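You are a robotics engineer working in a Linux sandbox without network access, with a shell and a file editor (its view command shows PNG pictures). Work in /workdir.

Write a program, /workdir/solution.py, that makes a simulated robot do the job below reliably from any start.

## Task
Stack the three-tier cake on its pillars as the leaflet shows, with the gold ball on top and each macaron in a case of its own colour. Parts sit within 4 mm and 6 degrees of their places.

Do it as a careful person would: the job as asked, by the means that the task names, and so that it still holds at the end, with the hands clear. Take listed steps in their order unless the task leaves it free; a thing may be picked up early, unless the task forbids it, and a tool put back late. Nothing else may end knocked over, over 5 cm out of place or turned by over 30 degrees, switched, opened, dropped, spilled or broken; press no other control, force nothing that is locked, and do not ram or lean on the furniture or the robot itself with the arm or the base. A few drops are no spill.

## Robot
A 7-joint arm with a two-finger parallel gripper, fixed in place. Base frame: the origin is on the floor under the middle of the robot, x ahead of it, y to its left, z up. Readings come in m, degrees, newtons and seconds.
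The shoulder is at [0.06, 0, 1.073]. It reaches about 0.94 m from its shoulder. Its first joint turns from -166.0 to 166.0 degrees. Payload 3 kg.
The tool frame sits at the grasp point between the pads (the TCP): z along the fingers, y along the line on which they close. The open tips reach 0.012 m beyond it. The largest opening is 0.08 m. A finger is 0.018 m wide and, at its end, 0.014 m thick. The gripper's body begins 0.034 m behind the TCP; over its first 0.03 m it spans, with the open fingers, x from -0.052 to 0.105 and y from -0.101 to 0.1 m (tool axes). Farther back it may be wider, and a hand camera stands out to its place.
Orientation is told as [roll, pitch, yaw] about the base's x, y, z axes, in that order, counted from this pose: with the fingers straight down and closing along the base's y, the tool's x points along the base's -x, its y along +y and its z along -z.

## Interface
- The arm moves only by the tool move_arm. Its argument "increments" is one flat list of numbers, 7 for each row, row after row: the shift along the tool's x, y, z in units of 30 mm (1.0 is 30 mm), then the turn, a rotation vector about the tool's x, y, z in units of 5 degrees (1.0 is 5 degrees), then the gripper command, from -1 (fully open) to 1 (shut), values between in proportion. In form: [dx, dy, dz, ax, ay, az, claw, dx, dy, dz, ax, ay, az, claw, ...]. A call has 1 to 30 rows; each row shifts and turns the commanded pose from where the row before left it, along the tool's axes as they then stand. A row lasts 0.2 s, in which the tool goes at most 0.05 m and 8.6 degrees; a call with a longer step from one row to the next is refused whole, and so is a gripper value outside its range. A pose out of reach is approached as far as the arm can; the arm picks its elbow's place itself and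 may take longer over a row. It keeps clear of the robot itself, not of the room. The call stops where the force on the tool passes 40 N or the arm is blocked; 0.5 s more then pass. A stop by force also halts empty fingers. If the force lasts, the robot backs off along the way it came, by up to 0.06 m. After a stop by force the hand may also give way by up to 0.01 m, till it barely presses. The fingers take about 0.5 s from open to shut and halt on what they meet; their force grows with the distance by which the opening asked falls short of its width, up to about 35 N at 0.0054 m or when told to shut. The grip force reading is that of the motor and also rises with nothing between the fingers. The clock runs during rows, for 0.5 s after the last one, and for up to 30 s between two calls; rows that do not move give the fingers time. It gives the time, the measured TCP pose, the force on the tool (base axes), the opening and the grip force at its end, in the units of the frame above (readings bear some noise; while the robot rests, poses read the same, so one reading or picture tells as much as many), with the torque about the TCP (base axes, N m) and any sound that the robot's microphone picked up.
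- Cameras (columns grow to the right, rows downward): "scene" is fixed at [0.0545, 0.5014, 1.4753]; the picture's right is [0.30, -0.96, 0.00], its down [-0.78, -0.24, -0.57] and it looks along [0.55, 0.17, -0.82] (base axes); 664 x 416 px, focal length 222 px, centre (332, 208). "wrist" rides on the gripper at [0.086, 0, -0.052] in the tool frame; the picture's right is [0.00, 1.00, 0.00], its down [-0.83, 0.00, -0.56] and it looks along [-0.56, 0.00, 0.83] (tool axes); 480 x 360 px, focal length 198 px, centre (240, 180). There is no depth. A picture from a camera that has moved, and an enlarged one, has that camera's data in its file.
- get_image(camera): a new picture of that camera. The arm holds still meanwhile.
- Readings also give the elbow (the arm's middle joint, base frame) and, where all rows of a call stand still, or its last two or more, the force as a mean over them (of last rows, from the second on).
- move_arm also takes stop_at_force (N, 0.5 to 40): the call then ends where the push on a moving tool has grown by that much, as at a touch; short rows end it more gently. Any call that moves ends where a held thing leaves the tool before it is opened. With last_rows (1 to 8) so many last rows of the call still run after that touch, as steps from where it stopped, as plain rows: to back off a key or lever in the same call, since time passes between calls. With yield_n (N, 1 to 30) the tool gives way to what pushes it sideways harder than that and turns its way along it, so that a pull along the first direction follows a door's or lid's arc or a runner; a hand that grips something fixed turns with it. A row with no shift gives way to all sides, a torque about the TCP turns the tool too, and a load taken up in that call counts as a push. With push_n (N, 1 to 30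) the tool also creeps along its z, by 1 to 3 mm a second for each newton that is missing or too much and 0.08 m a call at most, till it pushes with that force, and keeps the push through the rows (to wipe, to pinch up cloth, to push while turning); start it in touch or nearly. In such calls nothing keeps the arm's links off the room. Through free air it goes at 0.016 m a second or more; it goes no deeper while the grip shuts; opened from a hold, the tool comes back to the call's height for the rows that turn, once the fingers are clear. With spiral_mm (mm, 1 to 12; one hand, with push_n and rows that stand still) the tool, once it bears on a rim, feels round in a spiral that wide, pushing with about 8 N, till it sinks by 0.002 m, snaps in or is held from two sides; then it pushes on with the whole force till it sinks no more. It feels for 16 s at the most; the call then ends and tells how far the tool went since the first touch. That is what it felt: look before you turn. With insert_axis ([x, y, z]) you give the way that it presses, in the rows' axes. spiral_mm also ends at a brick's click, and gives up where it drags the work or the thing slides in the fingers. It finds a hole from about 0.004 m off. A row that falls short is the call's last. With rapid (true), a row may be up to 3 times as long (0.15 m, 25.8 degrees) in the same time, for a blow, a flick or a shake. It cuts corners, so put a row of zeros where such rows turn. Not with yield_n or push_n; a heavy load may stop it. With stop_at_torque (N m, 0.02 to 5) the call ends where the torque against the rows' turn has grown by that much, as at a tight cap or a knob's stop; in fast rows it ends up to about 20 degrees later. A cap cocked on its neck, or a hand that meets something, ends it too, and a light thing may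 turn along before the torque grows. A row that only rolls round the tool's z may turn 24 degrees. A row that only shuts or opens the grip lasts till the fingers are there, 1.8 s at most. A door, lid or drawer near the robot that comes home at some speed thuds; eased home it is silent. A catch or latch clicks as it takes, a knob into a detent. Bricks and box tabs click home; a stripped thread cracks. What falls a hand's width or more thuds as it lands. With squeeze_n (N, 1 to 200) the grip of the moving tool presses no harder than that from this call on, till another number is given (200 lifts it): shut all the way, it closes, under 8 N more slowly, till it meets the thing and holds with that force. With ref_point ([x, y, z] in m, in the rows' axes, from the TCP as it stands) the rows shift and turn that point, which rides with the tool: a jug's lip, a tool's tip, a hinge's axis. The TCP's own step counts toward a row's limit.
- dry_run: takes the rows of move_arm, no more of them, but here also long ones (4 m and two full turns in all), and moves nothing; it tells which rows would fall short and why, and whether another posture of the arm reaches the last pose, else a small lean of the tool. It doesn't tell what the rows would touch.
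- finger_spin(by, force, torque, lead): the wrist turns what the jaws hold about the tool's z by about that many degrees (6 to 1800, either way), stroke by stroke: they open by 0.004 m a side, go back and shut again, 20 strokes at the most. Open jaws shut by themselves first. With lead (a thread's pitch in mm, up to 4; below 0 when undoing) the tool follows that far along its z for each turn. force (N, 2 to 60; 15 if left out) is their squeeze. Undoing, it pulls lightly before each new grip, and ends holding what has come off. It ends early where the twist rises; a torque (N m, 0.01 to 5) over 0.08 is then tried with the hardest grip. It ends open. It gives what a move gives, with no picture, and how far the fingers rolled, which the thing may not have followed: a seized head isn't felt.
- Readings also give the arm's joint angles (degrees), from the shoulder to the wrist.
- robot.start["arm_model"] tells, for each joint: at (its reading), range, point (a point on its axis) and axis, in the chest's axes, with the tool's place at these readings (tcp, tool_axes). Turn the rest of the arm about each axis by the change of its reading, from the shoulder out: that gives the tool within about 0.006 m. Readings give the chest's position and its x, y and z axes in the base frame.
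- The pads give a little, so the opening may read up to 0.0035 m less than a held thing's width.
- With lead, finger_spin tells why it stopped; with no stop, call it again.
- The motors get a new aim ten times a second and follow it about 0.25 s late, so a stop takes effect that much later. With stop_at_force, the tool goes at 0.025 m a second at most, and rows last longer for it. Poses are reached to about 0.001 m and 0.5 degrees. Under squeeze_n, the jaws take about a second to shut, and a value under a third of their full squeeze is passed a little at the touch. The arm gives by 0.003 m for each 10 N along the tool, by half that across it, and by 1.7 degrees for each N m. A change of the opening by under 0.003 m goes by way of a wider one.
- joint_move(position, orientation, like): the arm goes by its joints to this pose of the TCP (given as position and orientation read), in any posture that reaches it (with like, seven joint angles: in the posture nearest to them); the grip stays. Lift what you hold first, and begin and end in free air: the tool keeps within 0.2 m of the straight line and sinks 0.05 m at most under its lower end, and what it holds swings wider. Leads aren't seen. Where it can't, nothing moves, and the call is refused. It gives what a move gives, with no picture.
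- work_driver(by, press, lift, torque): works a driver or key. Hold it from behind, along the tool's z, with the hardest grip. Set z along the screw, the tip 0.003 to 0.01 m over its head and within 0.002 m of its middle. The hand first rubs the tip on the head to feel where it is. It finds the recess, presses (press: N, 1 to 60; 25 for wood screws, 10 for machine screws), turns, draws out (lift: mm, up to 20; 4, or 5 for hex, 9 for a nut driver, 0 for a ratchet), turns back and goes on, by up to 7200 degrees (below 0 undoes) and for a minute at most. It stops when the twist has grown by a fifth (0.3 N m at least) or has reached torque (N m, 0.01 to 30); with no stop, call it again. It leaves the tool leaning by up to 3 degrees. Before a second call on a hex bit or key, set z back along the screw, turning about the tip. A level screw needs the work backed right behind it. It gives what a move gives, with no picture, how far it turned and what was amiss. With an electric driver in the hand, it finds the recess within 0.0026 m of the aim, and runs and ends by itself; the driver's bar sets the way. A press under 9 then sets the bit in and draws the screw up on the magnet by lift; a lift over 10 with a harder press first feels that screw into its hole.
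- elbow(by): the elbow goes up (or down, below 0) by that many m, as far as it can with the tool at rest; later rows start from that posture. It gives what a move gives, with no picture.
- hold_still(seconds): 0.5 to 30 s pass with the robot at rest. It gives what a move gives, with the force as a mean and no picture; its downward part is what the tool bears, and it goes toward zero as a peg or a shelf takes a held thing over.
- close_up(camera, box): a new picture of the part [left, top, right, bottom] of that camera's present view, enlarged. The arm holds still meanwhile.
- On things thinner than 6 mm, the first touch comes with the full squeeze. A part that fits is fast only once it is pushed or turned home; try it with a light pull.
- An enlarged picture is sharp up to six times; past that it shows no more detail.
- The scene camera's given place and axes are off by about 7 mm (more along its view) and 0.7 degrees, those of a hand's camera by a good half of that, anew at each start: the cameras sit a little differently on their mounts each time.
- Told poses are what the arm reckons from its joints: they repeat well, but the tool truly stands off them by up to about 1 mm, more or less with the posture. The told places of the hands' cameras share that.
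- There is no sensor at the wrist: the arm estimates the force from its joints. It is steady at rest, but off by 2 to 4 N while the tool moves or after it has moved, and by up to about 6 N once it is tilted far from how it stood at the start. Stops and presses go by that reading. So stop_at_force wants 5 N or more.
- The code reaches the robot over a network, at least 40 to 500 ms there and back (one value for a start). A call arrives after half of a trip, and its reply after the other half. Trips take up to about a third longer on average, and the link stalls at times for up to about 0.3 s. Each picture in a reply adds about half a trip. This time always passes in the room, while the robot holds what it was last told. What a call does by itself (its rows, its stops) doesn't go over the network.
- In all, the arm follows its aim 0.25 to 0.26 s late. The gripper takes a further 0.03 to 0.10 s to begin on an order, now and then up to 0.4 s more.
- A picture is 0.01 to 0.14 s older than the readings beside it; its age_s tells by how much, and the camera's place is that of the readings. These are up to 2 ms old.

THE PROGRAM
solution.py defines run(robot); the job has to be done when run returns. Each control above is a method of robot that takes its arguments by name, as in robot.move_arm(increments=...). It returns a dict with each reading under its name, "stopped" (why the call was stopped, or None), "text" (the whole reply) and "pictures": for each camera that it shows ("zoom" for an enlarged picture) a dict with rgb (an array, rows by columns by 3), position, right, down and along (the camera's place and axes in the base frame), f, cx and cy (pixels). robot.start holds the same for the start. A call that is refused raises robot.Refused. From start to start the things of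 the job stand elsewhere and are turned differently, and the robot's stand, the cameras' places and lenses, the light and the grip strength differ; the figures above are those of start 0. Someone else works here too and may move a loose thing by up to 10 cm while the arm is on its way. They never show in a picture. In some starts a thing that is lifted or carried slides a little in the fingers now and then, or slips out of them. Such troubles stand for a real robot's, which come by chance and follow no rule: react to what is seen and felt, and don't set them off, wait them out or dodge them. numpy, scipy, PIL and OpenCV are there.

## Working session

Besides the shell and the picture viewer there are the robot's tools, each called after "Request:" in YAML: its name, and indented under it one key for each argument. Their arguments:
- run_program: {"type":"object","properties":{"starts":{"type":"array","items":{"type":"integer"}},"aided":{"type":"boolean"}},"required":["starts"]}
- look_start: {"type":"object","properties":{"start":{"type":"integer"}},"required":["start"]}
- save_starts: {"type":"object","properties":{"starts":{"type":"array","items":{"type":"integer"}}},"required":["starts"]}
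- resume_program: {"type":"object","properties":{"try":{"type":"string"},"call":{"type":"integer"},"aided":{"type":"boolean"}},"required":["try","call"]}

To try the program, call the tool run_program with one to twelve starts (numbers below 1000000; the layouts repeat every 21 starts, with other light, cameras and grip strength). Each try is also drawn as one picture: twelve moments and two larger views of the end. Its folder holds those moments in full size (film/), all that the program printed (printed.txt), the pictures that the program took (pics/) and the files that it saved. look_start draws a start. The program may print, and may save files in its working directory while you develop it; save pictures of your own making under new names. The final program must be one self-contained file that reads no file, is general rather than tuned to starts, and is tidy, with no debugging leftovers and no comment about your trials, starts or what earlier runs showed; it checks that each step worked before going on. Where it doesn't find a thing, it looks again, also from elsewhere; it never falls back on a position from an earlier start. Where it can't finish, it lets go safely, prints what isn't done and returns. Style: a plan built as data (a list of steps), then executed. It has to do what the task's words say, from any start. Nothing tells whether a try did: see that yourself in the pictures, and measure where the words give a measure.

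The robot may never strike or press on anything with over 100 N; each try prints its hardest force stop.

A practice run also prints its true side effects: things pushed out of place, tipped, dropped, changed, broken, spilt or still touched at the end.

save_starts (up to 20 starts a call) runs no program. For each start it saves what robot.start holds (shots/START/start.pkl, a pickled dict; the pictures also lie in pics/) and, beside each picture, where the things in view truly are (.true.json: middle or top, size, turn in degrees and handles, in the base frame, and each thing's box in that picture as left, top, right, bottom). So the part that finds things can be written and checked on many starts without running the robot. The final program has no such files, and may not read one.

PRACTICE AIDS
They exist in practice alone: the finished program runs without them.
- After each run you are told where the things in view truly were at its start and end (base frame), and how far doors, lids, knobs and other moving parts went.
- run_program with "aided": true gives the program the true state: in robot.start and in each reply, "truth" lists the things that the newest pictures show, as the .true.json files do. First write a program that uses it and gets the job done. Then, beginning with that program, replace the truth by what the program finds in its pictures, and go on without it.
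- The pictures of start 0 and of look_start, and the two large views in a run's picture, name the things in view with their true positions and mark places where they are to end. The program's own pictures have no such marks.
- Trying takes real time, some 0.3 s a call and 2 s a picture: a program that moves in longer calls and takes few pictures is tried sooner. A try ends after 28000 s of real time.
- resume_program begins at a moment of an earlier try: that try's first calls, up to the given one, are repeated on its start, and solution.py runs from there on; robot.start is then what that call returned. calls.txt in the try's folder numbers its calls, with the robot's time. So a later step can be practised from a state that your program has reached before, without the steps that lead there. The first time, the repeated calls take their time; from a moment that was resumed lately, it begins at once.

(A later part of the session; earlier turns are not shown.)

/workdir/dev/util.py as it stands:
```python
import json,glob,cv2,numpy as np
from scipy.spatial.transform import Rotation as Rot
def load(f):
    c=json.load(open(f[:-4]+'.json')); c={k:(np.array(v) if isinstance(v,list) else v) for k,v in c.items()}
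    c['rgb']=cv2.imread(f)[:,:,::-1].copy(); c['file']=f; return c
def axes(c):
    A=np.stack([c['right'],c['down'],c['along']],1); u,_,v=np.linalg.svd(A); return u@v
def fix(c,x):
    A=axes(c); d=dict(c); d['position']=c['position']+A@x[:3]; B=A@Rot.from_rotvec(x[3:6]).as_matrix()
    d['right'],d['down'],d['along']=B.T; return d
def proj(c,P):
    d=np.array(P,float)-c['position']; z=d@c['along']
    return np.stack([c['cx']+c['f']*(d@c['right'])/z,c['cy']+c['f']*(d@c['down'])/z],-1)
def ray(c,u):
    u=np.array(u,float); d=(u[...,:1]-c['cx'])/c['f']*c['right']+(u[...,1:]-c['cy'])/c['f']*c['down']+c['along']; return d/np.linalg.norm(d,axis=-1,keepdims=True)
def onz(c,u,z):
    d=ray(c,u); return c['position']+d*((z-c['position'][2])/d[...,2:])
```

```bash
cd /workdir; cat src/40_find.py src/50_scene.py src/60_hand.py
```

```text
# ----------------------------------------------------------------------------------------- finders

def chart_below(view, height, step=0.002):
    """A map of what a view shows steeply enough."""
    drop = view.pose.p[2] - height
    return Map(flat(view.pose.p) + height * Z, min(1.2 * drop + 0.03, 0.55), step)


def spot_cake(view, counter):
    """Where a large blue disc stands on gold, roughly."""
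    chart = Map(flat(SHOULDER) + (counter + 0.05) * Z, 1.0, 0.005)
    blue, shown = chart.draw(view, "blue")
    gold = chart.draw(view, "gold")[0] * shown
    score = np.minimum(chart.mean(blue * shown > 0.5, 0, 0.08), 1.5 * chart.mean(gold > 0.5, 0.095, 0.16))
    return [flat(p) + counter * Z for p, _ in chart.peaks([score], 0.22, 0.3, 1)]


def spot_sockets(tier, view, chart, least=0.45):
    """Poses at which a tier's four dark sockets show on a map at the height of its top."""
    light, shown = chart.draw(view, "light")
    inner, outer = tier.ring
    darkness = np.tanh(2 * (chart.mean(light, inner, outer + 0.002) - chart.mean(light, 0, inner - 0.003))) * shown
    darkness = cv2.GaussianBlur(np.sqrt(np.maximum(darkness, 0)), (0, 0), 0.0012 / chart.step)
    yaws = range(0, 90, 3)
    scores = [np.prod([chart.fetched(darkness, turn(Z, yaw) @ socket) for socket in tier.sockets], axis=0) ** 0.5
              for yaw in yaws]
    return [upright(p - tier.height * Z, yaws[k]) for p, k in chart.peaks(scores, least, 0.08, 2)]


def spot_discs(view, colour, height, radius, cake):
    """Where patches of a colour and size lie off the cake board."""
    chart = chart_below(view, height)
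    tint = np.prod(chart.draw(view, colour), axis=0) * (np.linalg.norm(flat(chart.points - cake.p), axis=2) > BOTTOM.BOARD + 0.004)
    score = chart.mean(tint, 0, radius) - 2.4 * chart.mean(tint, 1.7 * radius + 0.01, 1.7 * radius + 0.018)
    return [p for p, _ in chart.peaks([score], 0.3, 2.6 * radius, 16)]


def spot_rack(view, counter):
    chart = chart_below(view, counter + 0.025, 0.004)
    wood = np.prod(chart.draw(view, "wood"), axis=0)
    length, width, _ = np.subtract(RACK.HIGH, RACK.LOW)
    yaws = range(0, 180, 4)
    scores = [2.2 * chart.bar(wood, yaw, length, width) - 2.0 * chart.bar(wood, yaw, length + 0.04, width + 0.04) for yaw in yaws]
    return [upright(flat(p) + counter * Z, yaws[k]) for p, k in chart.peaks(scores, 0.25, 0.15, 2)]


def measure_rack(view, guess, solids):
    """The rack's pose, turned so that its row of gold pillars is where the picture has it."""
    gauge = Gauge(RACK, [view], solids)
    start = gauge.search(guess, (span(9, 3), span(9, 3), [0], [0], [0], span(6, 2)), 0.003)
    pose, support = gauge.fit(guess, (10, 10, 0, 0, 0, 6), start=start)

    def gold_row(candidate):
        tops = np.array([(candidate @ place)(z * Z) for shape, place in RACK.stock() if shape is SHORT for z in (0.07, 0.08, 0.09)])
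        return view.sample("yellow", view.project(tops)).mean()

    return max((pose, pose @ upright(np.zeros(3), 180)), key=gold_row), support


def measure_loose(shape, views, guess, solids, reach=0.009):
    """Measures a part that rests near a guessed pose."""
    gauge, shifts = Gauge(shape, views, solids), span(reach * 1e3, 1.5)
    start = gauge.search(guess, (shifts, shifts, [0], [0], [0], [0]), 0.0015)
    if isinstance(shape, Tier):
        return gauge.fit(guess, (10, 10, 1, 0.7, 0.7, 4 * (len(shape.sockets) > 1)), start=start)
    return gauge.fit(guess, (10, 10, 2.5, 5, 5, 5), start=start)


def measure_ball(views, centre, solids):
    """Measures a ball that lies on its stick, whichever way that points."""
    axes = turn(Y, 74.0)
    guess, gauge = Pose(centre - axes @ BALL.middle, axes), Gauge(BALL, views, solids)
    poses = [guess.turned(turn(Z, yaw), centre) for yaw in range(0, 360, 20)]
    starts = [gauge.search(pose, (span(4, 2), span(4, 2), [0], [0], [0], span(10, 2.5)), 0.0015) for pose in poses]
    ranked = sorted((gauge.changed(pose, start) for pose, start in zip(poses, starts)), key=gauge.contrast)
    return max((gauge.fit(pose, (10, 10, 2.5, 4, 4, 8)) for pose in ranked[-2:]), key=lambda found: found[1])


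def measure_feet(tier, views, pose, solids):
    """The tier's pose, turned to where low views show its feet."""
    gauge = Gauge(Feet(tier), views, solids)
    guess = max((pose @ upright(np.zeros(3), yaw) for yaw in np.arange(-45, 45, 2.0)), key=lambda p: gauge.contrast(p, 0.001))
    seen, support = gauge.fit(guess, (0.7, 0.7, 0.5, 0, 0, 3), (0.0015, 0.0008))
    return pose @ upright(np.zeros(3), seen.yaw - pose.yaw), support


def glaze_turn(tier, before, after):
    """How far a tier has turned about its axis, by the marbling on its side in two (view, pose) pairs."""
    step = 0.5
    outward = heading(np.arange(0, 360, step))
    points = tier.radius * outward + np.arange(tier.RIM_TOP + 0.003, tier.height - 0.005, 0.001)[:, None, None] * Z

    def unrolled(view, pose):
        pixels = view.project(pose(points))
        facing = np.sum(outward * unit(pose.inverse(view.pose.p) - points), axis=2) > 0.3
        return view.sample("colour", pixels)[..., 1:], facing & view.shows(pixels)

    (first, first_shown), (second, second_shown) = unrolled(*before), unrolled(*after)

    def likeness(shift):
        both = first_shown & np.roll(second_shown, -shift, axis=1)
        if both.sum() < 500:
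            return -1.0
        a, b = (colours[both] - colours[both].mean(axis=0) for colours in (first, np.roll(second, -shift, axis=1)))
        return float(unit(a.ravel()) @ unit(b.ravel()))

    best = max(range(-50, 51), key=likeness)
    return best * step, likeness(best)


def landmarks(views):
    """Points in space of the features that two views share."""
    sift, seen, points = cv2.SIFT_create(1500, contrastThreshold=0.015), [], [np.zeros((0, 3))]
    for view in views:
        grey, free = (cv2.resize(np.uint8(image), None, fx=2, fy=2, interpolation=cv2.INTER_CUBIC)
                      for image in (view.rgb.mean(axis=2), view.channel("free")))
        keys, marks = sift.detectAndCompute(grey, free)
        if len(keys) > 10:
            seen.append((view.pose.p, view.ray((np.array([key.pt for key in keys]) - 0.5) / 2), marks))
    for (a, rays_a, marks_a), (b, rays_b, marks_b) in itertools.combinations(seen, 2):
        pairs = np.array([(m.queryIdx, m.trainIdx) for m, n in cv2.BFMatcher().knnMatch(marks_a, marks_b, k=2)
                          if m.distance < 0.8 * n.distance], int).reshape(-1, 2)
        u, v = rays_a[pairs[:, 0]], rays_b[pairs[:, 1]]
        normal = np.cross(u, v)
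        size = np.maximum(np.sum(normal * normal, axis=1), 1e-9)
        s, t = (np.sum(np.cross(b - a, ray) * normal, axis=1) / size for ray in (v, u))
        p, q = a + s[:, None] * u, b + t[:, None] * v
        points.append(((p + q) / 2)[(np.linalg.norm(p - q, axis=1) < 0.003) & (size > 0.02) & (s > 0.1) & (t > 0.1)])
    return np.vstack(points)


def find_leaflet(views, cake):
    """The pose of the steep, printed sheet behind the cake, or None."""
    points = landmarks(views)
    points = points[(points[:, 2] > cake.p[2] + 0.025) & (np.linalg.norm(flat(points - cake.p), axis=1) > 0.17)]
    if len(points) < 40:
        return None
    a, b, c = points[np.random.default_rng(0).integers(len(points), size=(3, 1500))]
    normals = unit(np.cross(b - a, c - a))
    on_plane = np.abs(normals @ points.T - np.sum(normals * a, axis=1)[:, None]) < 0.004
    points = points[on_plane[np.argmax(on_plane.sum(axis=1) * (np.linalg.norm(flat(normals), axis=1) > 0.6))]]
    if len(points) < 40:
        return None
    middle = points.mean(axis=0)
    normal = np.linalg.svd(points - middle, full_matrices=False)[2][2]
    normal = normal * np.sign(normal @ (SHOULDER - middle))
    along = unit(np.cross(Z, normal))
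    up = np.cross(normal, along)
    guess = Pose(middle - up * (middle[2] - cake.p[2]) / up[2], np.column_stack([along, up, normal]))
    gauge = Gauge(LEAFLET, views, frame=guess.R)
    return gauge.changed(guess, gauge.search(guess, (span(120, 2), [0], [0], [0], [0], [0]), 0.004))


def calibrate(lens, views, cake):
    """Finds how the hand camera sits, and with it the bottom tier, from views of the sockets."""
    traces, clear = [], 0
    for view in views:
        gauge = Gauge(SOCKETS, [view])
        for rough in spot_sockets(BOTTOM, view, Map(cake(BOTTOM.height * Z), 0.1, 0.001), 0.2)[:1]:
            rough = upright(rough.p, cake.yaw + wrap(rough.yaw - cake.yaw, 90))
            seen, support = gauge.fit(rough, (9, 9, 9, 1, 1, 3), (0.002, 0.0012, 0.0007))
            if support > 0.7:
                traces, clear = traces + [(edge, trace(edge, seen, 0.0006)) for edge in gauge.edges(seen)], clear + 1
    if clear < 4:
        raise Trouble("the bottom tier's sockets aren't clear in the pictures")

    def apply(values):
        lens.mount = Pose(values[:3] / 1e3, turn(values[3:6]))
        return upright(cake.p + values[6:9] / 1e3, cake.yaw + values[9])

    doubt, values = np.array([4, 4, 6, 0.4, 0.4, 0.4, 50, 50, 50, 10]), np.zeros(10)
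    for near in (5.0, 0.4):
        values = least_squares(lambda v: np.r_[misses(apply(v), traces), 0.3 * v / doubt], values,
                               loss="soft_l1", f_scale=near).x
    if np.median(np.abs(misses(apply(values), traces))) > 0.4:
        raise Trouble("the views of the bottom tier disagree")
    return apply(values)


def counter_colour(view, centre):
    points = np.vstack([circle(radius, 0.0, 120) for radius in np.arange(0.165, 0.25, 0.01)]) + centre
    pixels = view.project(points)
    u, v = pixels[view.shows(pixels)].round().astype(int).T
    colours = view.rgb[v, u]
    colours = colours[colours.sum(axis=1) > np.percentile(colours.sum(axis=1), 35)]
    return np.float32(np.median(colours, axis=0))


def read_cases(view, cake):
    """The colour of each of the six cases and its place on the bottom tier; yellow is what is neither pink nor teal."""
    def tints(first):
        places = BOTTOM.CASE_CIRCLE * heading(first + 60.0 * np.arange(6)) + BOTTOM.CASE_FLOOR * Z
        pixels = view.project(cake(places[:, None] + circle(0.012, 0.0, 12)))
        return places, np.array([view.sample(colour, pixels).mean(axis=1) for colour in ("pink", "teal")])

    places, shares = max((tints(first) for first in (15.0, 45.0)), key=lambda found: found[1].sum())
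    colours = [("pink", "teal")[share.argmax()] if share.max() > 0.3 else "yellow" for share in shares.T]
    if any(colours.count(colour) != 2 for colour in MACARONS):
        raise Trouble("the cases' colours aren't clear")
    return list(zip(colours, places))


# ------------------------------------------------------------------------------------------- scene

class Scene:
    """What stands where. The first of the built and of the racked things carries the others."""

    def __init__(self, start):
        self.counter = USUAL_COUNTER_HEIGHT
        self.fixtures = [Drum(Pose(start["pictures"]["scene"]["position"]), 0.05, -0.02, 0.3)]
        self.built, self.racked, self.loose = [], [], []

    @property
    def cake(self):
        return self.built[0].pose

    def tier(self, shape):
        return next(thing for thing in self.built if thing.shape is shape)

    def solids(self, without=None):
        return self.fixtures + solids_of(thing for thing in self.built + self.racked + self.loose if thing is not without)

    def parts(self, shape):
        return [thing for thing in self.racked + self.loose if thing.shape is shape]

    def forget(self, thing):
        for group in (self.built, self.racked, self.loose):
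            if thing in group:
                group.remove(thing)

    @staticmethod
    def carry(group, pose):
        change = pose @ group[0].pose.inverse
        for thing in group:
            thing.pose = change @ thing.pose

    def note_rack(self, view):
        solids = self.fixtures + solids_of(self.built)
        for guess in spot_rack(view, self.counter):
            corners = guess(box_skin(*zip(RACK.LOW, RACK.HIGH), 1.0))
            if view.shows(view.project(corners)).all() and apart(guess.p, self.cake.p) > BOTTOM.BOARD + 0.03:
                pose, support = measure_rack(view, guess, solids)
                if support > 0.5 and self.racked:
                    self.carry(self.racked, pose)
                elif support > 0.5:
                    self.racked = [Thing(RACK, pose)] + [Thing(shape, pose @ place) for shape, place in RACK.stock()]

    def sightings(self, view):
        """The parts on the counter that a view shows."""
        solids = self.fixtures + solids_of(self.built + self.racked)

        def free(point):
            return apart(point, SHOULDER) < 0.98 and not hidden(point[None], view.pose.p, solids, 0.005)[0]

        def spots(colour, height, radius):
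            return [flat(p) + self.counter * Z for p in spot_discs(view, colour, self.counter + height, radius, self.cake) if free(p)]

        found = [(MIDDLE, *measure_loose(MIDDLE, [view], pose, solids), 0.33)
                 for pose in spot_sockets(MIDDLE, view, chart_below(view, self.counter + MIDDLE.height)) if free(pose(MIDDLE.middle))]
        found += [(TOP, *measure_loose(TOP, [view], upright(p), solids, 0.015), 0.45) for p in spots("blue", 0.05, 0.03)]
        for colour, shape in MACARONS.items():
            found += [(shape, *measure_loose(shape, [view], upright(p), solids), 0.33) for p in spots(colour, 0.018, 0.013)]
        found += [(BALL, *measure_ball([view], p + BALL.RADIUS * Z, solids), 0.7) for p in spots("gold", BALL.RADIUS, 0.011)]
        things = []
        for shape, pose, support, least in sorted(found, key=lambda entry: entry[3] - entry[2]):
            if support > least and clearance(pose(shape.middle[None]), solids_of(things)) > 0.006:
                things.append(Thing(shape, pose))
        return things

    def note(self, view):
        """Brings the loose things and the rack up to date with a view."""
        self.note_rack(view)
        seen = self.sightings(view)

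        def still_there(thing):
            points = thing.pose(thing.shape.skin)
            in_plain_view = (angle_between(view.pose.p - thing.middle, Z) < 40 and view.shows(view.project(points)).all()
                             and not hidden(points, view.pose.p, self.solids(thing), 0.0).any())
            return not in_plain_view and all(apart(thing.middle, other.middle) > 0.025 for other in seen)

        self.loose = seen + [thing for thing in self.loose if still_there(thing)]


# -------------------------------------------------------------------------------------------- hand

class Hand:
    """Plans and makes the moves of the hand, its camera and what it holds, clear of the scene."""

    def __init__(self, robot, scene):
        self.robot, self.scene, self.arm = robot, scene, Arm(robot)
        self.lens = Lens(np.median(robot.start["pictures"]["wrist"]["rgb"].reshape(-1, 3), axis=0))
        self.held = None

    @property
    def load(self):
        """The held part where it is now; its pose in self.held is in the tool's frame."""
        return Thing(self.held.shape, self.arm.pose @ self.held.pose)

    def skin(self):
        load = [self.held.pose(self.held.shape.skin)] if self.held else []
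        return np.vstack([HAND_SKIN, finger_skin(self.arm.opening)] + load)

    def room(self, poses, skin, solids, floor=0.0):
        points = np.array([pose(skin) for pose in poses])
        return np.minimum(clearance(points, solids), points[..., 2].min(axis=1) - self.scene.counter - floor)

    def effort(self, poses, solids):
        """How awkward each pose is for the arm; infinite where it is out of reach or a link would hit something."""
        q, reached, links = self.arm.kinematics.solve(poses)
        gaps = np.minimum(clearance(links, solids, 0.12), links[..., 2].min(axis=1) - self.scene.counter)
        return np.where(reached & (gaps > Kinematics.LINK_RADIUS + 0.008), self.arm.kinematics.strain(q), np.inf)

    def rate(self, poses, opening, solids):
        """The cost of working in each pose with the fingers at an opening."""
        body, fingers = self.room(poses, HAND_SKIN, solids), self.room(poses, finger_skin(opening), solids)
        costs = np.where((body > 0.003) & (fingers > 0.001), 0.0, np.inf)
        clear = np.flatnonzero(np.isfinite(costs))
        if len(clear):
            costs[clear] += self.effort([poses[k] for k in clear], solids)
        leans = np.array([angle_between(pose.axis, -Z) for pose in poses])
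        return (costs + 3 * np.square(np.maximum(1 - body / 0.025, 0)) + 3 * np.square(np.maximum(1 - fingers / 0.008, 0))
                + np.square(leans / 45))

    def detour(self, poses):
        here = self.arm.aim
        return np.array([np.linalg.norm(pose.p - here.p) / 0.5 + abs(twist(pose) - twist(here)) / 300 for pose in poses])

    def routes(self, goal):
        """Ways up, across and down that clear the scene, the lowest first."""
        start, skin, solids = self.arm.aim, self.skin(), self.scene.solids()
        ends = np.minimum(self.room([start, goal], skin, solids), 0.02) - 0.003
        direct = line(start, goal)
        distance, angle = start.gap(goal)
        floor, least = (0.0, ends.min()) if distance < 0.03 and angle < 15 else (0.03, 0.02)
        if self.room(direct, skin, solids, floor).min() > least:
            yield direct
        for height, pull in itertools.product(np.arange(min(start.p[2], goal.p[2]), CEILING + 0.02, 0.02), (0.0, 0.08, 0.18)):
            a, b = (end.shifted(max(height - end.p[2], 0) * Z - pull * unit(flat(end.p - SHOULDER))
                                * (apart(end.p, SHOULDER) > 0.45 + pull / 2)) for end in (start, goal))
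            legs = line(start, a), line(a, b), line(b, goal)
            if (self.room([a] + legs[1], skin, solids, 0.03).min() > 0.02
                    and all(self.room(leg, skin, solids).min() > end for leg, end in zip(legs[::2], ends))):
                yield legs[0] + legs[1] + legs[2]

    def travel(self, goal):
        speed, solids = self.held.shape.speed if self.held else Shape.speed, self.scene.solids()
        plausible = (path for path in self.routes(goal) if np.isfinite(self.effort(path[::-2], solids)).all())
        for path in itertools.islice(plausible, 4):
            if self.arm.can_follow(path):
                return self.arm.move(path, speed, rest=2)
        raise NoWay("there is no clear way to the next pose")

    def picture(self):
        return View(self.robot.get_image(camera="wrist")["pictures"]["wrist"], self.lens, self.arm.opening)

    def close_up(self, *things):
        """An enlarged picture of the part of the view that holds the things."""
        camera = self.arm.pose @ CAMERA @ self.lens.mount
        whole = self.robot.start["pictures"]["wrist"]
        size = np.array(whole["rgb"].shape[1::-1])
        local = camera.inverse(np.vstack([thing.pose(thing.shape.skin) for thing in things]))
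        pixels = np.clip(size / 2 + whole["f"] * local[:, :2] / np.maximum(local[:, 2:], 0.01), 0, size)
        margin = 0.014 * whole["f"] / max(np.median(local[:, 2]), 0.12)
        half = size / 2 * np.clip(((np.ptp(pixels, axis=0) + 2 * margin) / size).max(), 1 / 6, 1)
        centre = np.clip((pixels.min(axis=0) + pixels.max(axis=0)) / 2, half, size - half)
        reply = self.robot.close_up(camera="wrist", box=[int(round(v)) for v in (*(centre - half), *(centre + half))])
        return View(reply["pictures"]["zoom"], self.lens, self.arm.opening)

    def look_at(self, thing, distance=0.22, slant=18.0, avoid=None):
        """Brings the camera to where it has a free view of a thing, if asked from another side than before."""
        point, solids, poses, costs = thing.middle, self.scene.solids(), [], []
        for spin, off_axis, steeper, farther in itertools.product(range(-90, 200, 30), (12, 26, 42, 56), (-12, 0, 8), (1.0, 1.35)):
            yaw, angle = azimuth(point) + spin, slant + steeper
            back = np.cos(np.radians(angle)) * Z - np.sin(np.radians(angle)) * heading(yaw)
            poses.append(camera_at(point + distance * farther * back, hand_axes(yaw, off_axis - angle)))
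            costs.append(abs(steeper) * slant / 700 + farther + abs(off_axis - 26) / 50
                         + (2 * (angle_between(back, avoid - point) < 15) if avoid is not None else 0))
        costs = np.array(costs) + self.detour(poses)
        costs[(self.room(poses, self.skin(), solids) < 0.022) | (np.array([pose.p[2] for pose in poses]) > CEILING)] = np.inf
        order = [k for k in np.argsort(costs) if np.isfinite(costs[k])]
        marks, others = thing.pose(thing.shape.skin[::3]), self.scene.solids(thing)
        if order:
            costs[order] += self.effort([poses[k] for k in order], solids)
        order = [k for k in np.argsort(costs)[:60] if np.isfinite(costs[k])]
        for k in order:
            costs[k] += 6 * hidden(marks, poses[k](CAMERA.p), others).mean()
        self.travel_to_any([poses[k] for k in sorted(order, key=costs.__getitem__)[:5]])

    def travel_to_any(self, goals):
        for goal in goals:
            try:
                self.travel(goal)
                return goal
            except NoWay:
                continue
        raise NoWay("there is no clear way to the next pose")
```

```bash
cd /workdir; cat src/70_job.py dev/trailer.py dev/off.py dev/build.sh
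```

```text
# -------------------------------------------------------------------------------------------- plan

@dataclass(frozen=True)
class Step:
    """Put a part on a tier: its seat is in that tier's frame, and it sinks into the seat by the depth."""
    label: str
    shape: Shape
    base: Tier
    seat: Pose
    depth: float


def make_plan(cases):
    """The leaflet's steps in their order."""
    long_depth, short_depth, cup_depth, stick_depth = 0.060, 0.050, 0.014, 0.040
    return [
        *(Step(f"{colour} macaron into case {k}", MACARONS[colour], BOTTOM, Pose(place), 0.006)
          for k, (colour, place) in enumerate(cases, 1)),
        *(Step(f"long pillar {k} into the bottom tier", LONG, BOTTOM, Pose(socket - long_depth * Z), long_depth)
          for k, socket in enumerate(BOTTOM.sockets, 1)),
        Step("middle tier onto the long pillars", MIDDLE, BOTTOM,
             Pose((BOTTOM.height - long_depth + LONG.length - cup_depth) * Z), cup_depth),
        *(Step(f"short pillar {k} into the middle tier", SHORT, MIDDLE, Pose(socket - short_depth * Z), short_depth)
          for k, socket in enumerate(MIDDLE.sockets, 1)),
        Step("top tier onto the short pillars", TOP, MIDDLE,
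             Pose((MIDDLE.height - short_depth + SHORT.length - cup_depth) * Z), cup_depth),
        Step("gold ball into the top tier", BALL, TOP, Pose((TOP.height - stick_depth) * Z), stick_depth),
    ]


def variants(shape, pose):
    return [pose @ upright(np.zeros(3), yaw) for yaw in shape.turns]


# --------------------------------------------------------------------------------------------- job

class Job:
    ATTEMPTS = 6

    def __init__(self, robot):
        self.robot, self.scene = robot, Scene(robot.start)
        self.hand = Hand(robot, self.scene)
        self.arm, self.glaze = self.hand.arm, None

    # Finding things

    def view_from_above(self, point, height=0.46):
        """A wide view from over a point, or from as near to it as the arm gets."""
        direction = azimuth(point)
        self.hand.travel_to_any([
            camera_at(flat(SHOULDER) + radius * heading(direction) + (self.scene.counter + height) * Z, hand_axes(direction, 18))
            for radius in np.clip(apart(point, SHOULDER), 0.3, 0.62) - np.array([0.0, 0.05, 0.1])])
        return self.hand.picture()

    def cake_guesses(self):
        for picture in self.robot.start["pictures"].values():
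            yield from spot_cake(View(picture, Lens(np.median(picture["rgb"].reshape(-1, 3), axis=0))), self.scene.counter)
        for direction in (0, 45, 90, -45, -90):
            yield from spot_cake(self.view_from_above(SHOULDER + 0.5 * heading(direction)), self.scene.counter)

    def find_cake(self):
        """The bottom tier's rough pose, and an enlarged view of it from above."""
        for guess in self.cake_guesses():
            view = self.view_from_above(guess)
            for centre in spot_cake(view, self.scene.counter):
                self.hand.lens.white = counter_colour(view, centre)
                view = self.hand.close_up(Thing(BOTTOM, Pose(centre)))
                for pose in spot_sockets(BOTTOM, view, Map(centre + BOTTOM.height * Z, 0.12, 0.001), 0.25):
                    return pose, view
        raise Trouble("the bottom tier isn't in sight")

    def socket_views(self, cake):
        views = []
        for spin, pitch, back in ((0, 30, 0.0), (0, -12, 0.22), (-85, 10, 0.1), (40, 5, 0.14), (90, 10, 0.1), (170, 0, 0.12)):
            yaw = azimuth(cake.p) + spin
            try:
                self.hand.travel(camera_at(cake(BOTTOM.height * Z) + 0.26 * Z - back * heading(yaw), hand_axes(yaw, pitch)))
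            except NoWay:
                continue
            views.append(self.hand.close_up(Thing(SOCKETS, cake)))
        return views

    def survey(self):
        """Calibrates the camera, notes what stands where, and gives the cases."""
        scene = self.scene
        cake, overhead = self.find_cake()
        scene.built = [Thing(BOTTOM, cake)]
        scene.built[0].pose = calibrate(self.hand.lens, self.socket_views(cake), cake)
        scene.counter = scene.cake.p[2]
        outward = heading(azimuth(scene.cake.p))
        views = [self.view_from_above(scene.cake.p + left * np.cross(Z, outward) + beyond * outward)
                 for left, beyond in ((0.28, 0.0), (0.1, 0.08), (-0.1, 0.08), (-0.27, 0.1), (-0.38, -0.08))]
        leaflet = find_leaflet(views, scene.cake)
        scene.fixtures += LEAFLET.solids(leaflet) if leaflet else []
        for view in views:
            scene.note(view)
        return read_cases(overhead, scene.cake)

    def search(self, shape):
        """Looks over the counter, beginning near the hand, till a part of this shape is in sight."""
        around = azimuth(self.scene.cake.p)
        points = [SHOULDER + radius * heading(around + turn_by) for radius, step in ((0.62, 20), (0.4, 30))
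                  for turn_by in span(60, step)]
        while points and not self.scene.parts(shape):
            points.sort(key=lambda point: -apart(point, self.arm.pose.p))
            try:
                self.scene.note(self.view_from_above(points.pop(), 0.4))
            except NoWay:
                continue
        if not self.scene.parts(shape):
            raise Trouble(f"no {shape.name} is in sight")

    def remeasure(self, thing, views, least=0.5):
        """Corrects a loose part's pose, and tells whether the last view still shows it there."""
        solids = self.scene.solids(thing)
        pose, _ = measure_loose(thing.shape, views, thing.pose, solids, 0.0045)
        if Gauge(thing.shape, views[-1:], solids).fit(pose, (1, 1, 1, 1, 1, 1), (0.0012,))[1] < least:
            return False
        thing.pose = pose
        return True

    def locate(self, shape):
        """A part of this shape, measured from close by, and the view of it."""
        for _ in range(6):
            self.search(shape)
            guess = min(self.scene.parts(shape), key=lambda thing: apart(thing.middle, SHOULDER))
            self.hand.look_at(guess, 0.16 + shape.size)
            self.scene.note(self.hand.picture())
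            for thing in self.scene.parts(shape):
                if apart(thing.middle, guess.middle) < 0.02:
                    view = self.hand.close_up(thing)
                    if self.remeasure(thing, [view]):
                        return thing, view
                    self.scene.forget(thing)
        raise Trouble(f"no {shape.name} is clear in the pictures")

    def find_feet(self, thing):
        """Turns the top tier's pose to where its feet are; only low views show them."""
        views = []
        for _ in range(3):
            self.hand.look_at(thing, 0.2, 76.0, views[-1].pose.p if views else None)
            views.append(self.hand.close_up(thing))
            thing.pose, support = measure_feet(thing.shape, views, thing.pose, self.scene.solids(thing))
            if support > 0.5 and len(views) > 1:
                return
        raise Trouble("the top tier's feet aren't clear in the pictures")

    def track(self, base, view):
        """Corrects the pose of a tier of the cake by a view taken over it."""
        solids = self.scene.solids(base) + (self.hand.load.solids if self.hand.held else [])
        pose, support = Gauge(base.shape, [view], solids).fit(base.pose, (2.5, 2.5, 0.5, 0.2, 0.2, 1.0))
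        return pose if support > 0.5 else base.pose

    # Picking up

    def grip_costs(self, thing, poses, opening):
        """The cost of each grip (rows) on the part in each of the poses (columns)."""
        hands = [pose @ grip for grip in thing.shape.grips for pose in poses]
        return self.hand.rate(hands, opening, self.scene.solids(thing)).reshape(-1, len(poses)), hands

    def choose_grip(self, thing, targets):
        """The hand poses, best first, that grip a part so that it can be put in one of the target poses."""
        shape = thing.shape
        here, hands = self.grip_costs(thing, variants(shape, thing.pose), shape.opening)
        there = self.grip_costs(thing, targets, shape.width + 0.01)[0].min(axis=1) if targets else np.zeros(len(here))
        costs = (here + there[:, None]).ravel() + 0.5 * self.hand.detour(hands)
        return [hands[k] for k in np.argsort(costs)[:6] if np.isfinite(costs[k])]

    def pick_up(self, thing, view, grips):
        shape, arm = thing.shape, self.arm
        up = thing.pose.axis if thing.pose.lean < 30 else Z
        hover = self.hand.travel_to_any([grip.shifted(shape.hover * up) for grip in grips])
        grip = thing.pose.inverse @ hover.shifted(-shape.hover * up)
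        arm.set_opening(shape.opening, squeeze_n=200)
        if not self.remeasure(thing, [view, self.hand.close_up(thing)], 0.4):
            raise Trouble("it is no longer where it was")
        goal = thing.pose @ grip
        arm.move([goal.shifted(shape.hover * up)])
        arm.touch(goal, 6.0)
        if arm.pose.gap(goal)[0] > 0.003:
            raise Trouble("the fingers met something on the way down")
        if isinstance(shape, UpperTier):
            self.glaze = (self.hand.picture(), thing.pose)
        arm.set_opening(0.0, squeeze_n=shape.squeeze)
        if not -0.006 < arm.opening - shape.width < 0.005:
            raise Trouble("the fingers didn't close on it")
        self.scene.forget(thing)
        self.hand.held, arm.held_width = Thing(shape, shape.settled(grip).inverse), arm.opening
        arm.move([arm.aim.shifted(0.045 * up)], 0.06, rest=2)
        self.measure_held(self.hand.close_up(self.hand.load))

    def measure_held(self, view):
        """Corrects the pose of the part in the hand."""
        held, tool = self.hand.held, self.arm.pose
        gauge = Gauge(held.shape, [view], frame=tool.R)
        start = gauge.search(tool @ held.pose, held.shape.slides, 0.001)
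        fits = [gauge.fit(tool @ held.pose, held.shape.play, start=change) for change in (np.zeros(6), start)]
        pose, support = max(fits, key=lambda found: found[1])
        if support < 0.45:
            return
        if isinstance(held.shape, UpperTier):
            turned, likeness = glaze_turn(held.shape, self.glaze, (view, pose))
            pose = pose @ upright(np.zeros(3), turned if likeness > 0.5 else 0.0)
        held.pose = tool.inverse @ pose

    # Putting down

    def hover_over(self, targets, height):
        """Takes the held part over the handiest of some poses, and gives that pose."""
        held = self.hand.held
        hands = [target @ held.pose.inverse for target in targets]
        costs = self.hand.rate(hands, held.shape.width + 0.01, self.scene.solids()) + 0.3 * self.hand.detour(hands)
        hover = self.hand.travel_to_any([hands[k].shifted(height * Z) for k in np.argsort(costs)[:5] if np.isfinite(costs[k])])
        return hover.shifted(-height * Z) @ held.pose

    def lower(self, target, depth):
        """Lowers the held part till it is in the target pose or meets something, and tells whether it is there."""
        goal = target @ self.hand.held.pose.inverse
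        self.arm.move([goal.shifted(max(self.arm.aim.p[2] - goal.p[2], depth + 0.006) * Z), goal.shifted((depth + 0.006) * Z)], 0.08)
        self.arm.touch(goal.shifted(-0.001 * Z), 7.0)
        return self.arm.pose.p[2] - goal.p[2] < 0.003

    def let_go(self):
        """Opens the fingers round the held part, draws them up, and gives the part."""
        arm, thing = self.arm, self.hand.load
        shape = thing.shape
        self.hand.held, arm.held_width = None, 0.0
        if isinstance(shape, UpperTier):
            outward = unit(flat(arm.aim.p - thing.pose.p))
            arm.set_opening(0.0, squeeze_n=3)
            arm.move([arm.aim.turned(turn(np.cross(Z, outward), shape.LEAN - shape.HELD_LEAN), arm.aim(0.004 * Z))], 0.05)
            arm.set_opening(shape.opening - 0.001, 0.0015 * outward)
        else:
            arm.set_opening(shape.width + 0.01)
        arm.move([arm.aim.shifted(0.012 * Z)], 0.04)
        arm.move([arm.aim.shifted(shape.hover * Z)], 0.1)
        arm.set_opening(FULL_OPENING)
        return thing

    def place(self, step):
        base = self.scene.tier(step.base)
        target = self.hover_over(variants(step.shape, base.pose @ step.seat), step.depth + step.shape.headroom)
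        seat = base.pose.inverse @ target
        for _ in range(3):
            self.measure_held(self.hand.close_up(self.hand.load))
            target = self.track(base, self.hand.close_up(base)) @ seat
            if self.lower(target, step.depth):
                return self.let_go()
            self.arm.move([(target @ self.hand.held.pose.inverse).shifted((step.depth + step.shape.headroom) * Z)], 0.06, rest=2)
        raise Trouble("it doesn't go into its seat")

    def check(self, step, thing):
        """Looks whether a part that was let go sits in its seat."""
        self.scene.built.append(thing)
        self.hand.look_at(thing, 0.14 + thing.shape.size)
        view = self.hand.close_up(thing)
        pose, support = Gauge(thing.shape, [view], self.scene.solids(thing)).fit(thing.pose, (2, 2, 1.5, 2, 2, 2))
        if support > 0.4:
            thing.pose = pose

    def do(self, step):
        thing, view = self.locate(step.shape)
        if step.shape is TOP:
            self.find_feet(thing)
        grips = self.choose_grip(thing, variants(step.shape, self.scene.tier(step.base).pose @ step.seat))
        self.pick_up(thing, view, grips)
        self.check(step, self.place(step))

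    def recover(self):
        self.hand.held, self.arm.held_width = None, 0.0
        self.arm.set_opening(self.arm.opening + 0.01)
        self.arm.move([self.arm.aim.shifted(0.06 * Z)], 0.06)
        self.arm.set_opening(FULL_OPENING)


def run(robot):
    job = Job(robot)
    plan = make_plan(job.survey())
    for step in plan:
        for _ in range(3):
            try:
                job.do(step)
                break
            except Trouble as reason:
                print(f"{step.label}: {reason}")
                job.recover()
        else:
            return

# ======== dev logging ========
import time as _time, traceback as _tb, pickle as _pk
_LOG=open('log.txt','w'); _S={'truth':{}, 'n':0,'t':0}
np.set_printoptions(precision=1,suppress=True,linewidth=200)
def _log(*a): print(f"[{_S['n']} {_S['t']:.0f}s]",*a,file=_LOG,flush=True)
def _f(p): return f"{p.p*1e3} yaw {p.yaw:.1f} lean {p.lean:.1f}"
def _h(p): return f"{p.p*1e3} r {apart(p.p,SHOULDER):.2f} twist {twist(p):.0f} lean {angle_between(p.axis,-Z):.0f}"
def _err(shape,pose):
    nm=shape.name.replace('gold ','chocolate '); c=pose(.036*Z) if shape is BALL else pose(shape.middle)
    T=[t for t in _S.get('now',[]) if t['name']==nm]
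    if not T: return 'no truth'
    t=min(T,key=lambda t:np.linalg.norm(np.array(t['centre'])-c))
    return f"err {(c-t['centre'])*1e3} tilt {pose.lean:.1f}/{t['tilt']}"+(f" dyaw {wrap(pose.yaw-t['yaw']-45,90):.1f}" if isinstance(shape,Tier) else '')
class _Spy:
    def __init__(s,r): s._r=r; s.start=r.start; s.Refused=r.Refused
    def __getattr__(s,k):
        f=getattr(s._r,k)
        def g(**kw):
            r=f(**kw); _S['n']+=1; _S['t']=r.get('time_s',_S['t'])
            if r.get('pictures') and 'truth' in r: _S['now']=r['truth']
            if r.get('stopped'): _log('   stopped:',str(r['stopped'])[:110],r.get('ft_force'))
            snd=[l for l in r.get('text','').split('\n') if 'sound' in l.lower() or 'heard' in l.lower()]
            if snd and k!='dry_run': _log('   ',snd)
            if k=='dry_run' and 'would fall short' in r: _log('   dry:',r['text'][:200].replace('\n',' | '))
            _S['last']=r
            return r
        return g
def _wrap(cls,name,after):
    f=getattr(cls,name)
    def g(self,*a,**k):
        t=_time.process_time()
        try: r=f(self,*a,**k)
        except Trouble as e: _log(name,'TROUBLE',type(e).__name__,e); raise
        m=after(self,r,*a,**k)
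        if m: _log(name,m,f'({_time.process_time()-t:.1f})')
        return r
    setattr(cls,name,g)
_fit=Gauge.fit
def _gfit(self,*a,**k):
    r=_fit(self,*a,**k); _S.setdefault('sup',[]).append(round(r[1],2)); return r
Gauge.fit=_gfit
_gl=glaze_turn
def glaze_turn(*a):
    r=_gl(*a); _log('   glaze',np.round(r,2).tolist()); return r
_wrap(Job,'survey',lambda s,r:f"cake {_f(s.scene.cake)} mount {s.hand.lens.mount.p*1e3} loose {sorted(t.shape.name[:4] for t in s.scene.loose)} racked {len(s.scene.racked)} fixtures {len(s.scene.fixtures)}")
_wrap(Job,'remeasure',lambda s,r,t,*a,**k:f"{t.shape.name} {r} {_S['sup'][-2:]} {_err(t.shape,t.pose)}")
_wrap(Job,'find_feet',lambda s,r,t:f"{_S['sup'][-2:]} {_err(t.shape,t.pose)}")
_wrap(Job,'choose_grip',lambda s,r,t,*a:f"{len(r)} {_h(r[0]) if r else ''}")
_wrap(Job,'measure_held',lambda s,r,v:f"{_S['sup'][-2:]} open {s.arm.opening*1e3:.1f} in hand {s.hand.held.middle*1e3} axis {np.degrees(np.arcsin(s.hand.held.pose.axis[:2]))} {_err(s.hand.held.shape,s.hand.load.pose)}")
_wrap(Job,'track',lambda s,r,b,v:f"{_S['sup'][-1]} moved {(r.p-b.pose.p)*1e3} {r.yaw-b.pose.yaw:.1f}")
_wrap(Job,'lower',lambda s,r,t,d:f"{r} off {(s.hand.load.pose.p-t.p)*1e3} F {s.arm.force} hand {_h(s.arm.pose)}")
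_wrap(Job,'check',lambda s,r,st,t:f"{_S['sup'][-1]} off seat {((s.scene.tier(st.base).pose@st.seat).inverse(t.middle)-t.shape.middle)*1e3} {_err(t.shape,t.pose)}")
_do=Job.do
def _jdo(self,step):
    _log('==',step.label)
    try: return _do(self,step)
    except Trouble as e: _log('TROUBLE',type(e).__name__,e); raise
Job.do=_jdo
_run=run
def run(robot):
    t=_time.time()
    try: _run(_Spy(robot))
    except Exception: print(_tb.format_exc()[-900:]); _log(_tb.format_exc())
    _log('end real',round(_time.time()-t),'cpu',round(_time.process_time()))
import sys,glob,json,time,pickle; sys.path.insert(0,'/workdir/dev')
for f in sorted(glob.glob('/workdir/src/[1-8]*.py')): exec(compile(open(f).read(),f,'exec'))
import util
from mont import mont
np.set_printoptions(precision=4,suppress=True,linewidth=170)
def truth0(s): return json.load(open(f'/workdir/shots/{s}/pics/000_scene.true.json'))['things']
def canvas(view,scale=1): return cv2.resize(np.uint8(view.rgb[:,:,::-1]),None,fx=scale,fy=scale,interpolation=cv2.INTER_CUBIC)
def overlay(view,shape,pose,scale=1,col=(0,255,0),im=None,solids=()):
    if im is None: im=canvas(view,scale)
    for e in Gauge(shape,[view],solids).edges(pose):
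        for u in view.project(pose(e.points)): cv2.circle(im,tuple(np.int32(((u+.5)*scale-.5)*8)),5,col,-1,cv2.LINE_AA,3)
    return im
def survey_views(s):
    cal=pickle.load(open('/workdir/dev/cals.pkl','rb'))[s]
    lens=Lens(cal[2]); lens.mount=Pose(cal[0],cal[1])
    fs=sorted(glob.glob(f'/workdir/runs/009_start{s}/pics/*.png'))
    V=[View(util.load(f),lens,.08) for f in fs[1:]]
    return V,upright(cal[3],cal[4])
#!/bin/bash
# build.sh [extra dev files...]
cd /workdir; cat src/*.py "$@" > solution.py; python3 -m py_compile solution.py && wc -l solution.py
```

View /workdir/start0/pics/000_scene.png

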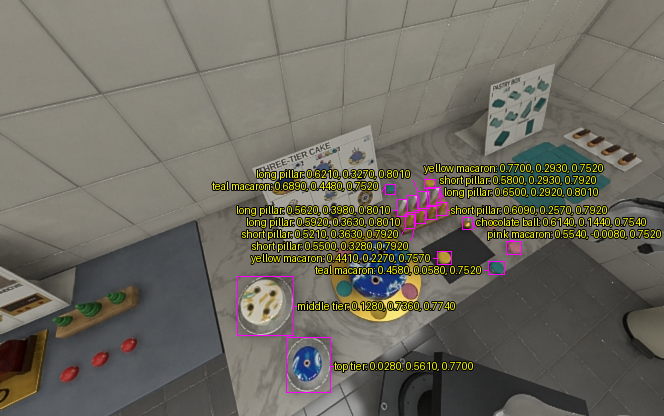

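```bash
cd /workdir; df -h . | tail -1; du -sh runs; python3 - <<'E'
import json
t=json.load(open('shots/3/pics/000_scene.true.json'))
print(t.keys())
for x in t['things'][:16:3]: print(x)
E
ls runs/010_start3; cat runs/010_start3/printed.txt | head -30; cat dev/util.py; cat runs/010_start3/pics/048_wrist.json
```

```text
/dev/vda        252G  1.6G   80G   2% /
189M	runs
dict_keys(['time_s', 'things'])
{'name': 'middle tier', 'centre': [0.351, 0.565, 0.774], 'size': [0.164, 0.164, 0.068], 'yaw': -59.0, 'tilt': 0, 'foot_top_z': [0.74, 0.808], 'box': [292, 246, 329, 271]}
{'name': 'long pillar', 'centre': [0.789, 0.214, 0.801], 'size': [0.016, 0.016, 0.11], 'yaw': 137.0, 'tilt': 0, 'foot_top_z': [0.746, 0.856], 'box': [437, 276, 445, 302]}
{'name': 'short pillar', 'centre': [0.718, 0.206, 0.792], 'size': [0.014, 0.014, 0.092], 'yaw': 137.0, 'tilt': 0, 'foot_top_z': [0.746, 0.838], 'box': [417, 283, 423, 304]}
{'name': 'short pillar', 'centre': [0.819, 0.112, 0.792], 'size': [0.014, 0.014, 0.092], 'yaw': 137.0, 'tilt': 0, 'foot_top_z': [0.746, 0.838], 'box': [461, 299, 468, 321]}
{'name': 'yellow macaron', 'centre': [0.782, 0.056, 0.756], 'size': [0.041, 0.041, 0.024], 'yaw': 50.0, 'tilt': 20, 'foot_top_z': [0.736, 0.775], 'box': [450, 330, 467, 344]}
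{'name': 'yellow macaron', 'centre': [0.713, 0.038, 0.757], 'size': [0.041, 0.041, 0.024], 'yaw': 127.0, 'tilt': 0, 'foot_top_z': [0.745, 0.769], 'box': [429, 334, 445, 349]}
calls.txt
film
film.png
log.txt
pics
printed.txt
solution.py
yellow macaron into case 4: there is no clear way to the next pose
long pillar 3 into the bottom tier: it doesn't go into its seat
long pillar 3 into the bottom tier: the arm was stopped: stopped in row 5: the force on the tool passed its limit at 55 N (the readings are from after the stop); the commanded pose is now the measured one
long pillar 3 into the bottom tier: no long pillar is in sight
import json,glob,cv2,numpy as np
from scipy.spatial.transform import Rotation as Rot
def load(f):
    c=json.load(open(f[:-4]+'.json')); c={k:(np.array(v) if isinstance(v,list) else v) for k,v in c.items()}
    c['rgb']=cv2.imread(f)[:,:,::-1].copy(); c['file']=f; return c
def axes(c):
    A=np.stack([c['right'],c['down'],c['along']],1); u,_,v=np.linalg.svd(A); return u@v
def fix(c,x):
    A=axes(c); d=dict(c); d['position']=c['position']+A@x[:3]; B=A@Rot.from_rotvec(x[3:6]).as_matrix()
    d['right'],d['down'],d['along']=B.T; return d
def proj(c,P):
    d=np.array(P,float)-c['position']; z=d@c['along']
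    return np.stack([c['cx']+c['f']*(d@c['right'])/z,c['cy']+c['f']*(d@c['down'])/z],-1)
def ray(c,u):
    u=np.array(u,float); d=(u[...,:1]-c['cx'])/c['f']*c['right']+(u[...,1:]-c['cy'])/c['f']*c['down']+c['along']; return d/np.linalg.norm(d,axis=-1,keepdims=True)
def onz(c,u,z):
    d=ray(c,u); return c['position']+d*((z-c['position'][2])/d[...,2:])
{"position": [0.6626, 0.0342, 0.9278], "right": [-0.0551, 0.9985, -0.0042], "down": [0.8948, 0.0512, 0.4436], "along": [0.4432, 0.0207, -0.8963], "f": 198.1, "cx": 240.0, "cy": 180.0, "age_s": 0.111}
```

```bash
cd /workdir; cut -c1-190 runs/010_start3/log.txt | sed -n '1,16p;60,140p'
```

```text
[37 45s] survey cake [502.4 332.8 740. ] yaw -0.1 lean 0.0 mount [-0.3 -3.6  1.7] loose ['gold', 'midd', 'pink', 'pink', 'pink', 'teal', 'teal', 'teal', 'top ', 'yell', 'yell', 'yell'] racke
[37 45s] == yellow macaron into case 1
[41 63s] remeasure yellow macaron True [1.0, 1.0] err [-1.   0.2  3.4] tilt 0.9/0 (0.1)
[41 63s] choose_grip 6 [712.8  38.6 770.3] r 0.65 twist 26 lean 19 (0.3)
[45 68s] remeasure yellow macaron True [0.95, 0.9] err [-0.6 -0.2  2.1] tilt 4.0/0 (0.1)
[50 78s] measure_held [0.78, 0.78] open 40.0 in hand [-3.7  0.2 11. ] axis [19.1 -0.7] err [-0.5 -0.1  1.1] tilt 4.7/0 (0.1)
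[53 82s] measure_held [0.93, 0.93] open 40.0 in hand [-4.8  0.2 11.5] axis [20.4 -1.1] err [-0.1  0.4  0.1] tilt 1.4/5 (0.1)
[54 82s] track 0.88 moved [-0.7  0.2 -0.8] 0.0 (0.2)
[56 87s] lower True off [ 0.5 -0.2  0.2] F [ 1.3 -0.1  3.1] hand [615.  363.  776.7] r 0.66 twist -18 lean 20 (0.0)
[63 95s] check 0.67 off seat [-0.4 -0.3  0.5] err [-0.7 -0.2  1.6] tilt 0.6/0 (0.3)
[63 95s] == pink macaron into case 2
[67 100s] remeasure pink macaron True [1.0, 1.0] err [-0.4  1.   1.7] tilt 0.3/0 (0.1)
[67 100s] choose_grip 6 [734.6 -73.1 763.5] r 0.68 twist 6 lean 20 (0.2)
[71 105s] remeasure pink macaron True [0.92, 0.9] err [-0.4  0.7  0.8] tilt 4.7/0 (0.1)
[76 113s] measure_held [0.89, 0.89] open 40.0 in hand [-2.6  0.3  9.4] axis [20.9 -0.1] err [-0.2  0.7 -0.3] tilt 3.7/0 (0.1)
[79 119s] measure_held [0.83, 0.83] open 40.0 in hand [-2.5 -0.7  9.9] axis [21.1 -0.1] err [ 0.1 -0.3 -0.1] tilt 0.2/4 (0.1)
[204 291s] measure_held [0.95, 0.95] open 40.0 in hand [-4.3  0.6 10.4] axis [19.4  0.2] err [-0.2  0.9 -1.2] tilt 0.7/4 (0.1)
[205 291s] track 0.86 moved [-0.1  0.3 -1.1] -0.0 (0.1)
[207 295s] lower True off [ 0.2 -0.3 -0. ] F [0.1 0.6 2.1] hand [584.4 249.9 775.2] r 0.58 twist -70 lean 19 (0.0)
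[214 303s] check 0.79 off seat [0.9 1.4 0. ] err [0.2 1.2 1. ] tilt 0.8/0 (0.3)
[214 303s] == long pillar 1 into the bottom tier
[218 306s] remeasure long pillar True [0.94, 0.9] err [ 0.1  1.7 -1. ] tilt 0.6/0 (0.1)
[218 306s] choose_grip 6 [755.2 246.3 839. ] r 0.74 twist -76 lean 1 (0.3)
[222 311s] remeasure long pillar True [0.91, 0.89] err [ 0.2  1.1 -0.9] tilt 0.0/0 (0.1)
[227 320s] measure_held [0.88, 0.89] open 15.5 in hand [ 1.8  0.5 37.2] axis [2.1 0.5] err [-0.3  2.7  0.8] tilt 2.1/1 (0.1)
[230 323s] measure_held [0.92, 0.88] open 15.5 in hand [ 1.2  0.6 37.5] axis [1.6 0.4] err [-0.7  1.6 -0.2] tilt 0.4/2 (0.1)
[231 323s] track 0.91 moved [-0.2 -0.1 -1.3] -0.0 (0.2)
[233 330s]    stopped: stopped in row 16: the force on the tool changed by as much as was asked; the commanded pose now lies on the r [-0.9, 0.2, 1.6]
[233 330s] lower True off [-0.3  1.5  1.6] F [-0.9  0.2  1.6] hand [549.3 331.8 844.8] r 0.59 twist -79 lean 2 (0.0)
[240 337s] check 0.93 off seat [-1.2  1.9 -0.7] err [-0.1  1.7 -0.7] tilt 1.1/0 (0.3)
[240 337s] == long pillar 2 into the bottom tier
[244 341s] remeasure long pillar True [0.93, 0.91] err [-0.3  1.5 -1.6] tilt 0.7/0 (0.1)
[244 341s] choose_grip 6 [788.8 215.  838.4] r 0.76 twist -73 lean 1 (0.3)
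[248 346s] remeasure long pillar True [0.92, 0.91] err [-0.3  1.3 -0.5] tilt 0.1/0 (0.2)
[253 355s] measure_held [0.95, 0.95] open 15.5 in hand [ 1.6  0.4 37.5] axis [1.9 0.1] err [-1.   2.2  0.6] tilt 1.8/0 (0.1)
[256 360s] measure_held [0.87, 0.83] open 15.5 in hand [ 1.2  0.5 37.7] axis [1.8 0.1] err [-1.2  1.3  0.8] tilt 0.3/2 (0.1)
[257 360s] track 0.84 moved [ 0.2 -0.3 -1.4] 0.0 (0.2)
[259 366s]    stopped: stopped in row 16: the force on the tool changed by as much as was asked; the commanded pose now lies on the r [-1.6, 1.3, 0.2]
[259 366s] lower False off [-1.2  0.6  4.3] F [-1.6  1.3  0.2] hand [503.1 378.4 847.6] r 0.58 twist -70 lean 2 (0.0)
[261 369s] measure_held [0.92, 0.86] open 15.2 in hand [ 1.5  0.6 38. ] axis [ 0.6 -0. ] err [-0.5  0.8 -0.2] tilt 1.3/3 (0.1)
[262 369s] track 0.84 moved [ 0.4 -0.3 -1.6] 0.0 (0.2)
[264 375s]    stopped: stopped in row 16: the force on the tool changed by as much as was asked; the commanded pose now lies on the r [-0.4, 0.0, 1.8]
[264 375s] lower True off [-0.9  0.9  1.7] F [-0.4  0.   1.8] hand [502.9 378.4 845.2] r 0.58 twist -71 lean 1 (0.0)
[271 383s] check 0.88 off seat [-1.9  0.7 -0. ] err [-1.5  1.3  0. ] tilt 0.5/0 (0.3)
[271 383s] == long pillar 3 into the bottom tier
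[275 387s] remeasure long pillar True [0.95, 0.94] err [-0.   1.4 -1.1] tilt 1.1/0 (0.1)
[275 387s] choose_grip 6 [822.5 183.9 838.9] r 0.78 twist -56 lean 1 (0.3)
[279 392s] remeasure long pillar True [0.92, 0.9] err [ 0.2  1.1 -0.8] tilt 0.5/0 (0.1)
[284 400s] measure_held [0.95, 0.95] open 15.5 in hand [ 0.3  0.5 38.2] axis [ 1.8 -0. ] err [-0.7  1.2  0.1] tilt 1.2/0 (0.1)
[287 405s] measure_held [0.91, 0.88] open 15.5 in hand [ 1.   0.3 38.1] axis [2.5 0.1] err [-2.   0.5  0.4] tilt 0.9/1 (0.1)
[288 405s] track 0.85 moved [ 0.5 -0.1 -1.3] 0.0 (0.2)
[290 410s]    stopped: stopped in row 11: the force on the tool changed by as much as was asked; the commanded pose now lies on the r [-0.4, 0.5, -1.2]
[290 410s] lower False off [-0.9 -0.6 28. ] F [-0.4  0.5 -1.2] hand [458.  332.1 871.8] r 0.52 twist -40 lean 3 (0.0)
[292 412s] measure_held [0.92, 0.8] open 15.5 in hand [ 1.9  0.7 37.8] axis [ 1.7 -0.2] err [-1.9  0.6  0.5] tilt 1.0/3 (0.2)
[293 412s] track 0.85 moved [ 0.3  0.  -1.1] 0.0 (0.3)
[295 418s]    stopped: stopped in row 10: the force on the tool changed by as much as was asked; the commanded pose now lies on the r [1.4, 0.4, -0.9]
[295 418s] lower False off [-0.1  0.1 32.3] F [ 1.4  0.4 -0.9] hand [458.7 331.9 875.9] r 0.52 twist -40 lean 2 (0.0)
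[297 420s] measure_held [0.92, 0.89] open 15.5 in hand [ 2.4  0.7 38.1] axis [ 0.7 -0.1] err [-2.2  0.7  0. ] tilt 1.2/3 (0.2)
[298 420s] track 0.84 moved [ 0.4  0.2 -1.4] 0.1 (0.2)
[300 425s]    stopped: stopped in row 10: the force on the tool changed by as much as was asked; the commanded pose now lies on the r [0.1, -1.2, 0.4]
[300 425s] lower False off [-0.4  0.  32.7] F [ 0.1 -1.2  0.4] hand [458.7 332.5 876.4] r 0.52 twist -40 lean 1 (0.0)
[301 427s] TROUBLE Trouble it doesn't go into its seat
[304 432s] == long pillar 3 into the bottom tier
[308 436s] remeasure long pillar True [0.94, 0.93] err [-0.1  0.5 -1. ] tilt 0.4/0 (0.1)
[308 436s] choose_grip 6 [855.4 152.3 840.4] r 0.81 twist -8 lean 15 (0.3)
[312 441s] remeasure long pillar True [0.92, 0.91] err [ 0.7  0.1 -1. ] tilt 0.2/0 (0.2)
[317 450s] measure_held [0.95, 0.94] open 15.5 in hand [11.6  0.4 39.8] axis [-14.5   0.2] err [-0.4  1.2 -1.6] tilt 0.7/0 (0.1)
[320 455s] measure_held [0.85, 0.84] open 15.5 in hand [11.3 -0.2 40. ] axis [-17.7   0.6] err [ -1.2   0.9 -16.5] tilt 2.7/1 (0.1)
[321 455s] track 0.77 moved [ 0.5 -0.2 -1.4] 0.1 (0.2)
[322 457s]    stopped: stopped in row 5: the force on the tool passed its limit at 55 N (the readings are from after the stop); the c [-0.1, 1.4, 4.3]
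[322 457s] lower TROUBLE Trouble the arm was stopped: stopped in row 5: the force on the tool passed its limit at 55 N (the readings are from after the stop); the commanded pose is now the m
[322 457s] TROUBLE Trouble the arm was stopped: stopped in row 5: the force on the tool passed its limit at 55 N (the readings are from after the stop); the commanded pose is now the measure
[325 463s] == long pillar 3 into the bottom tier
[361 520s] TROUBLE Trouble no long pillar is in sight
[364 527s] end real 594 cpu 69
```

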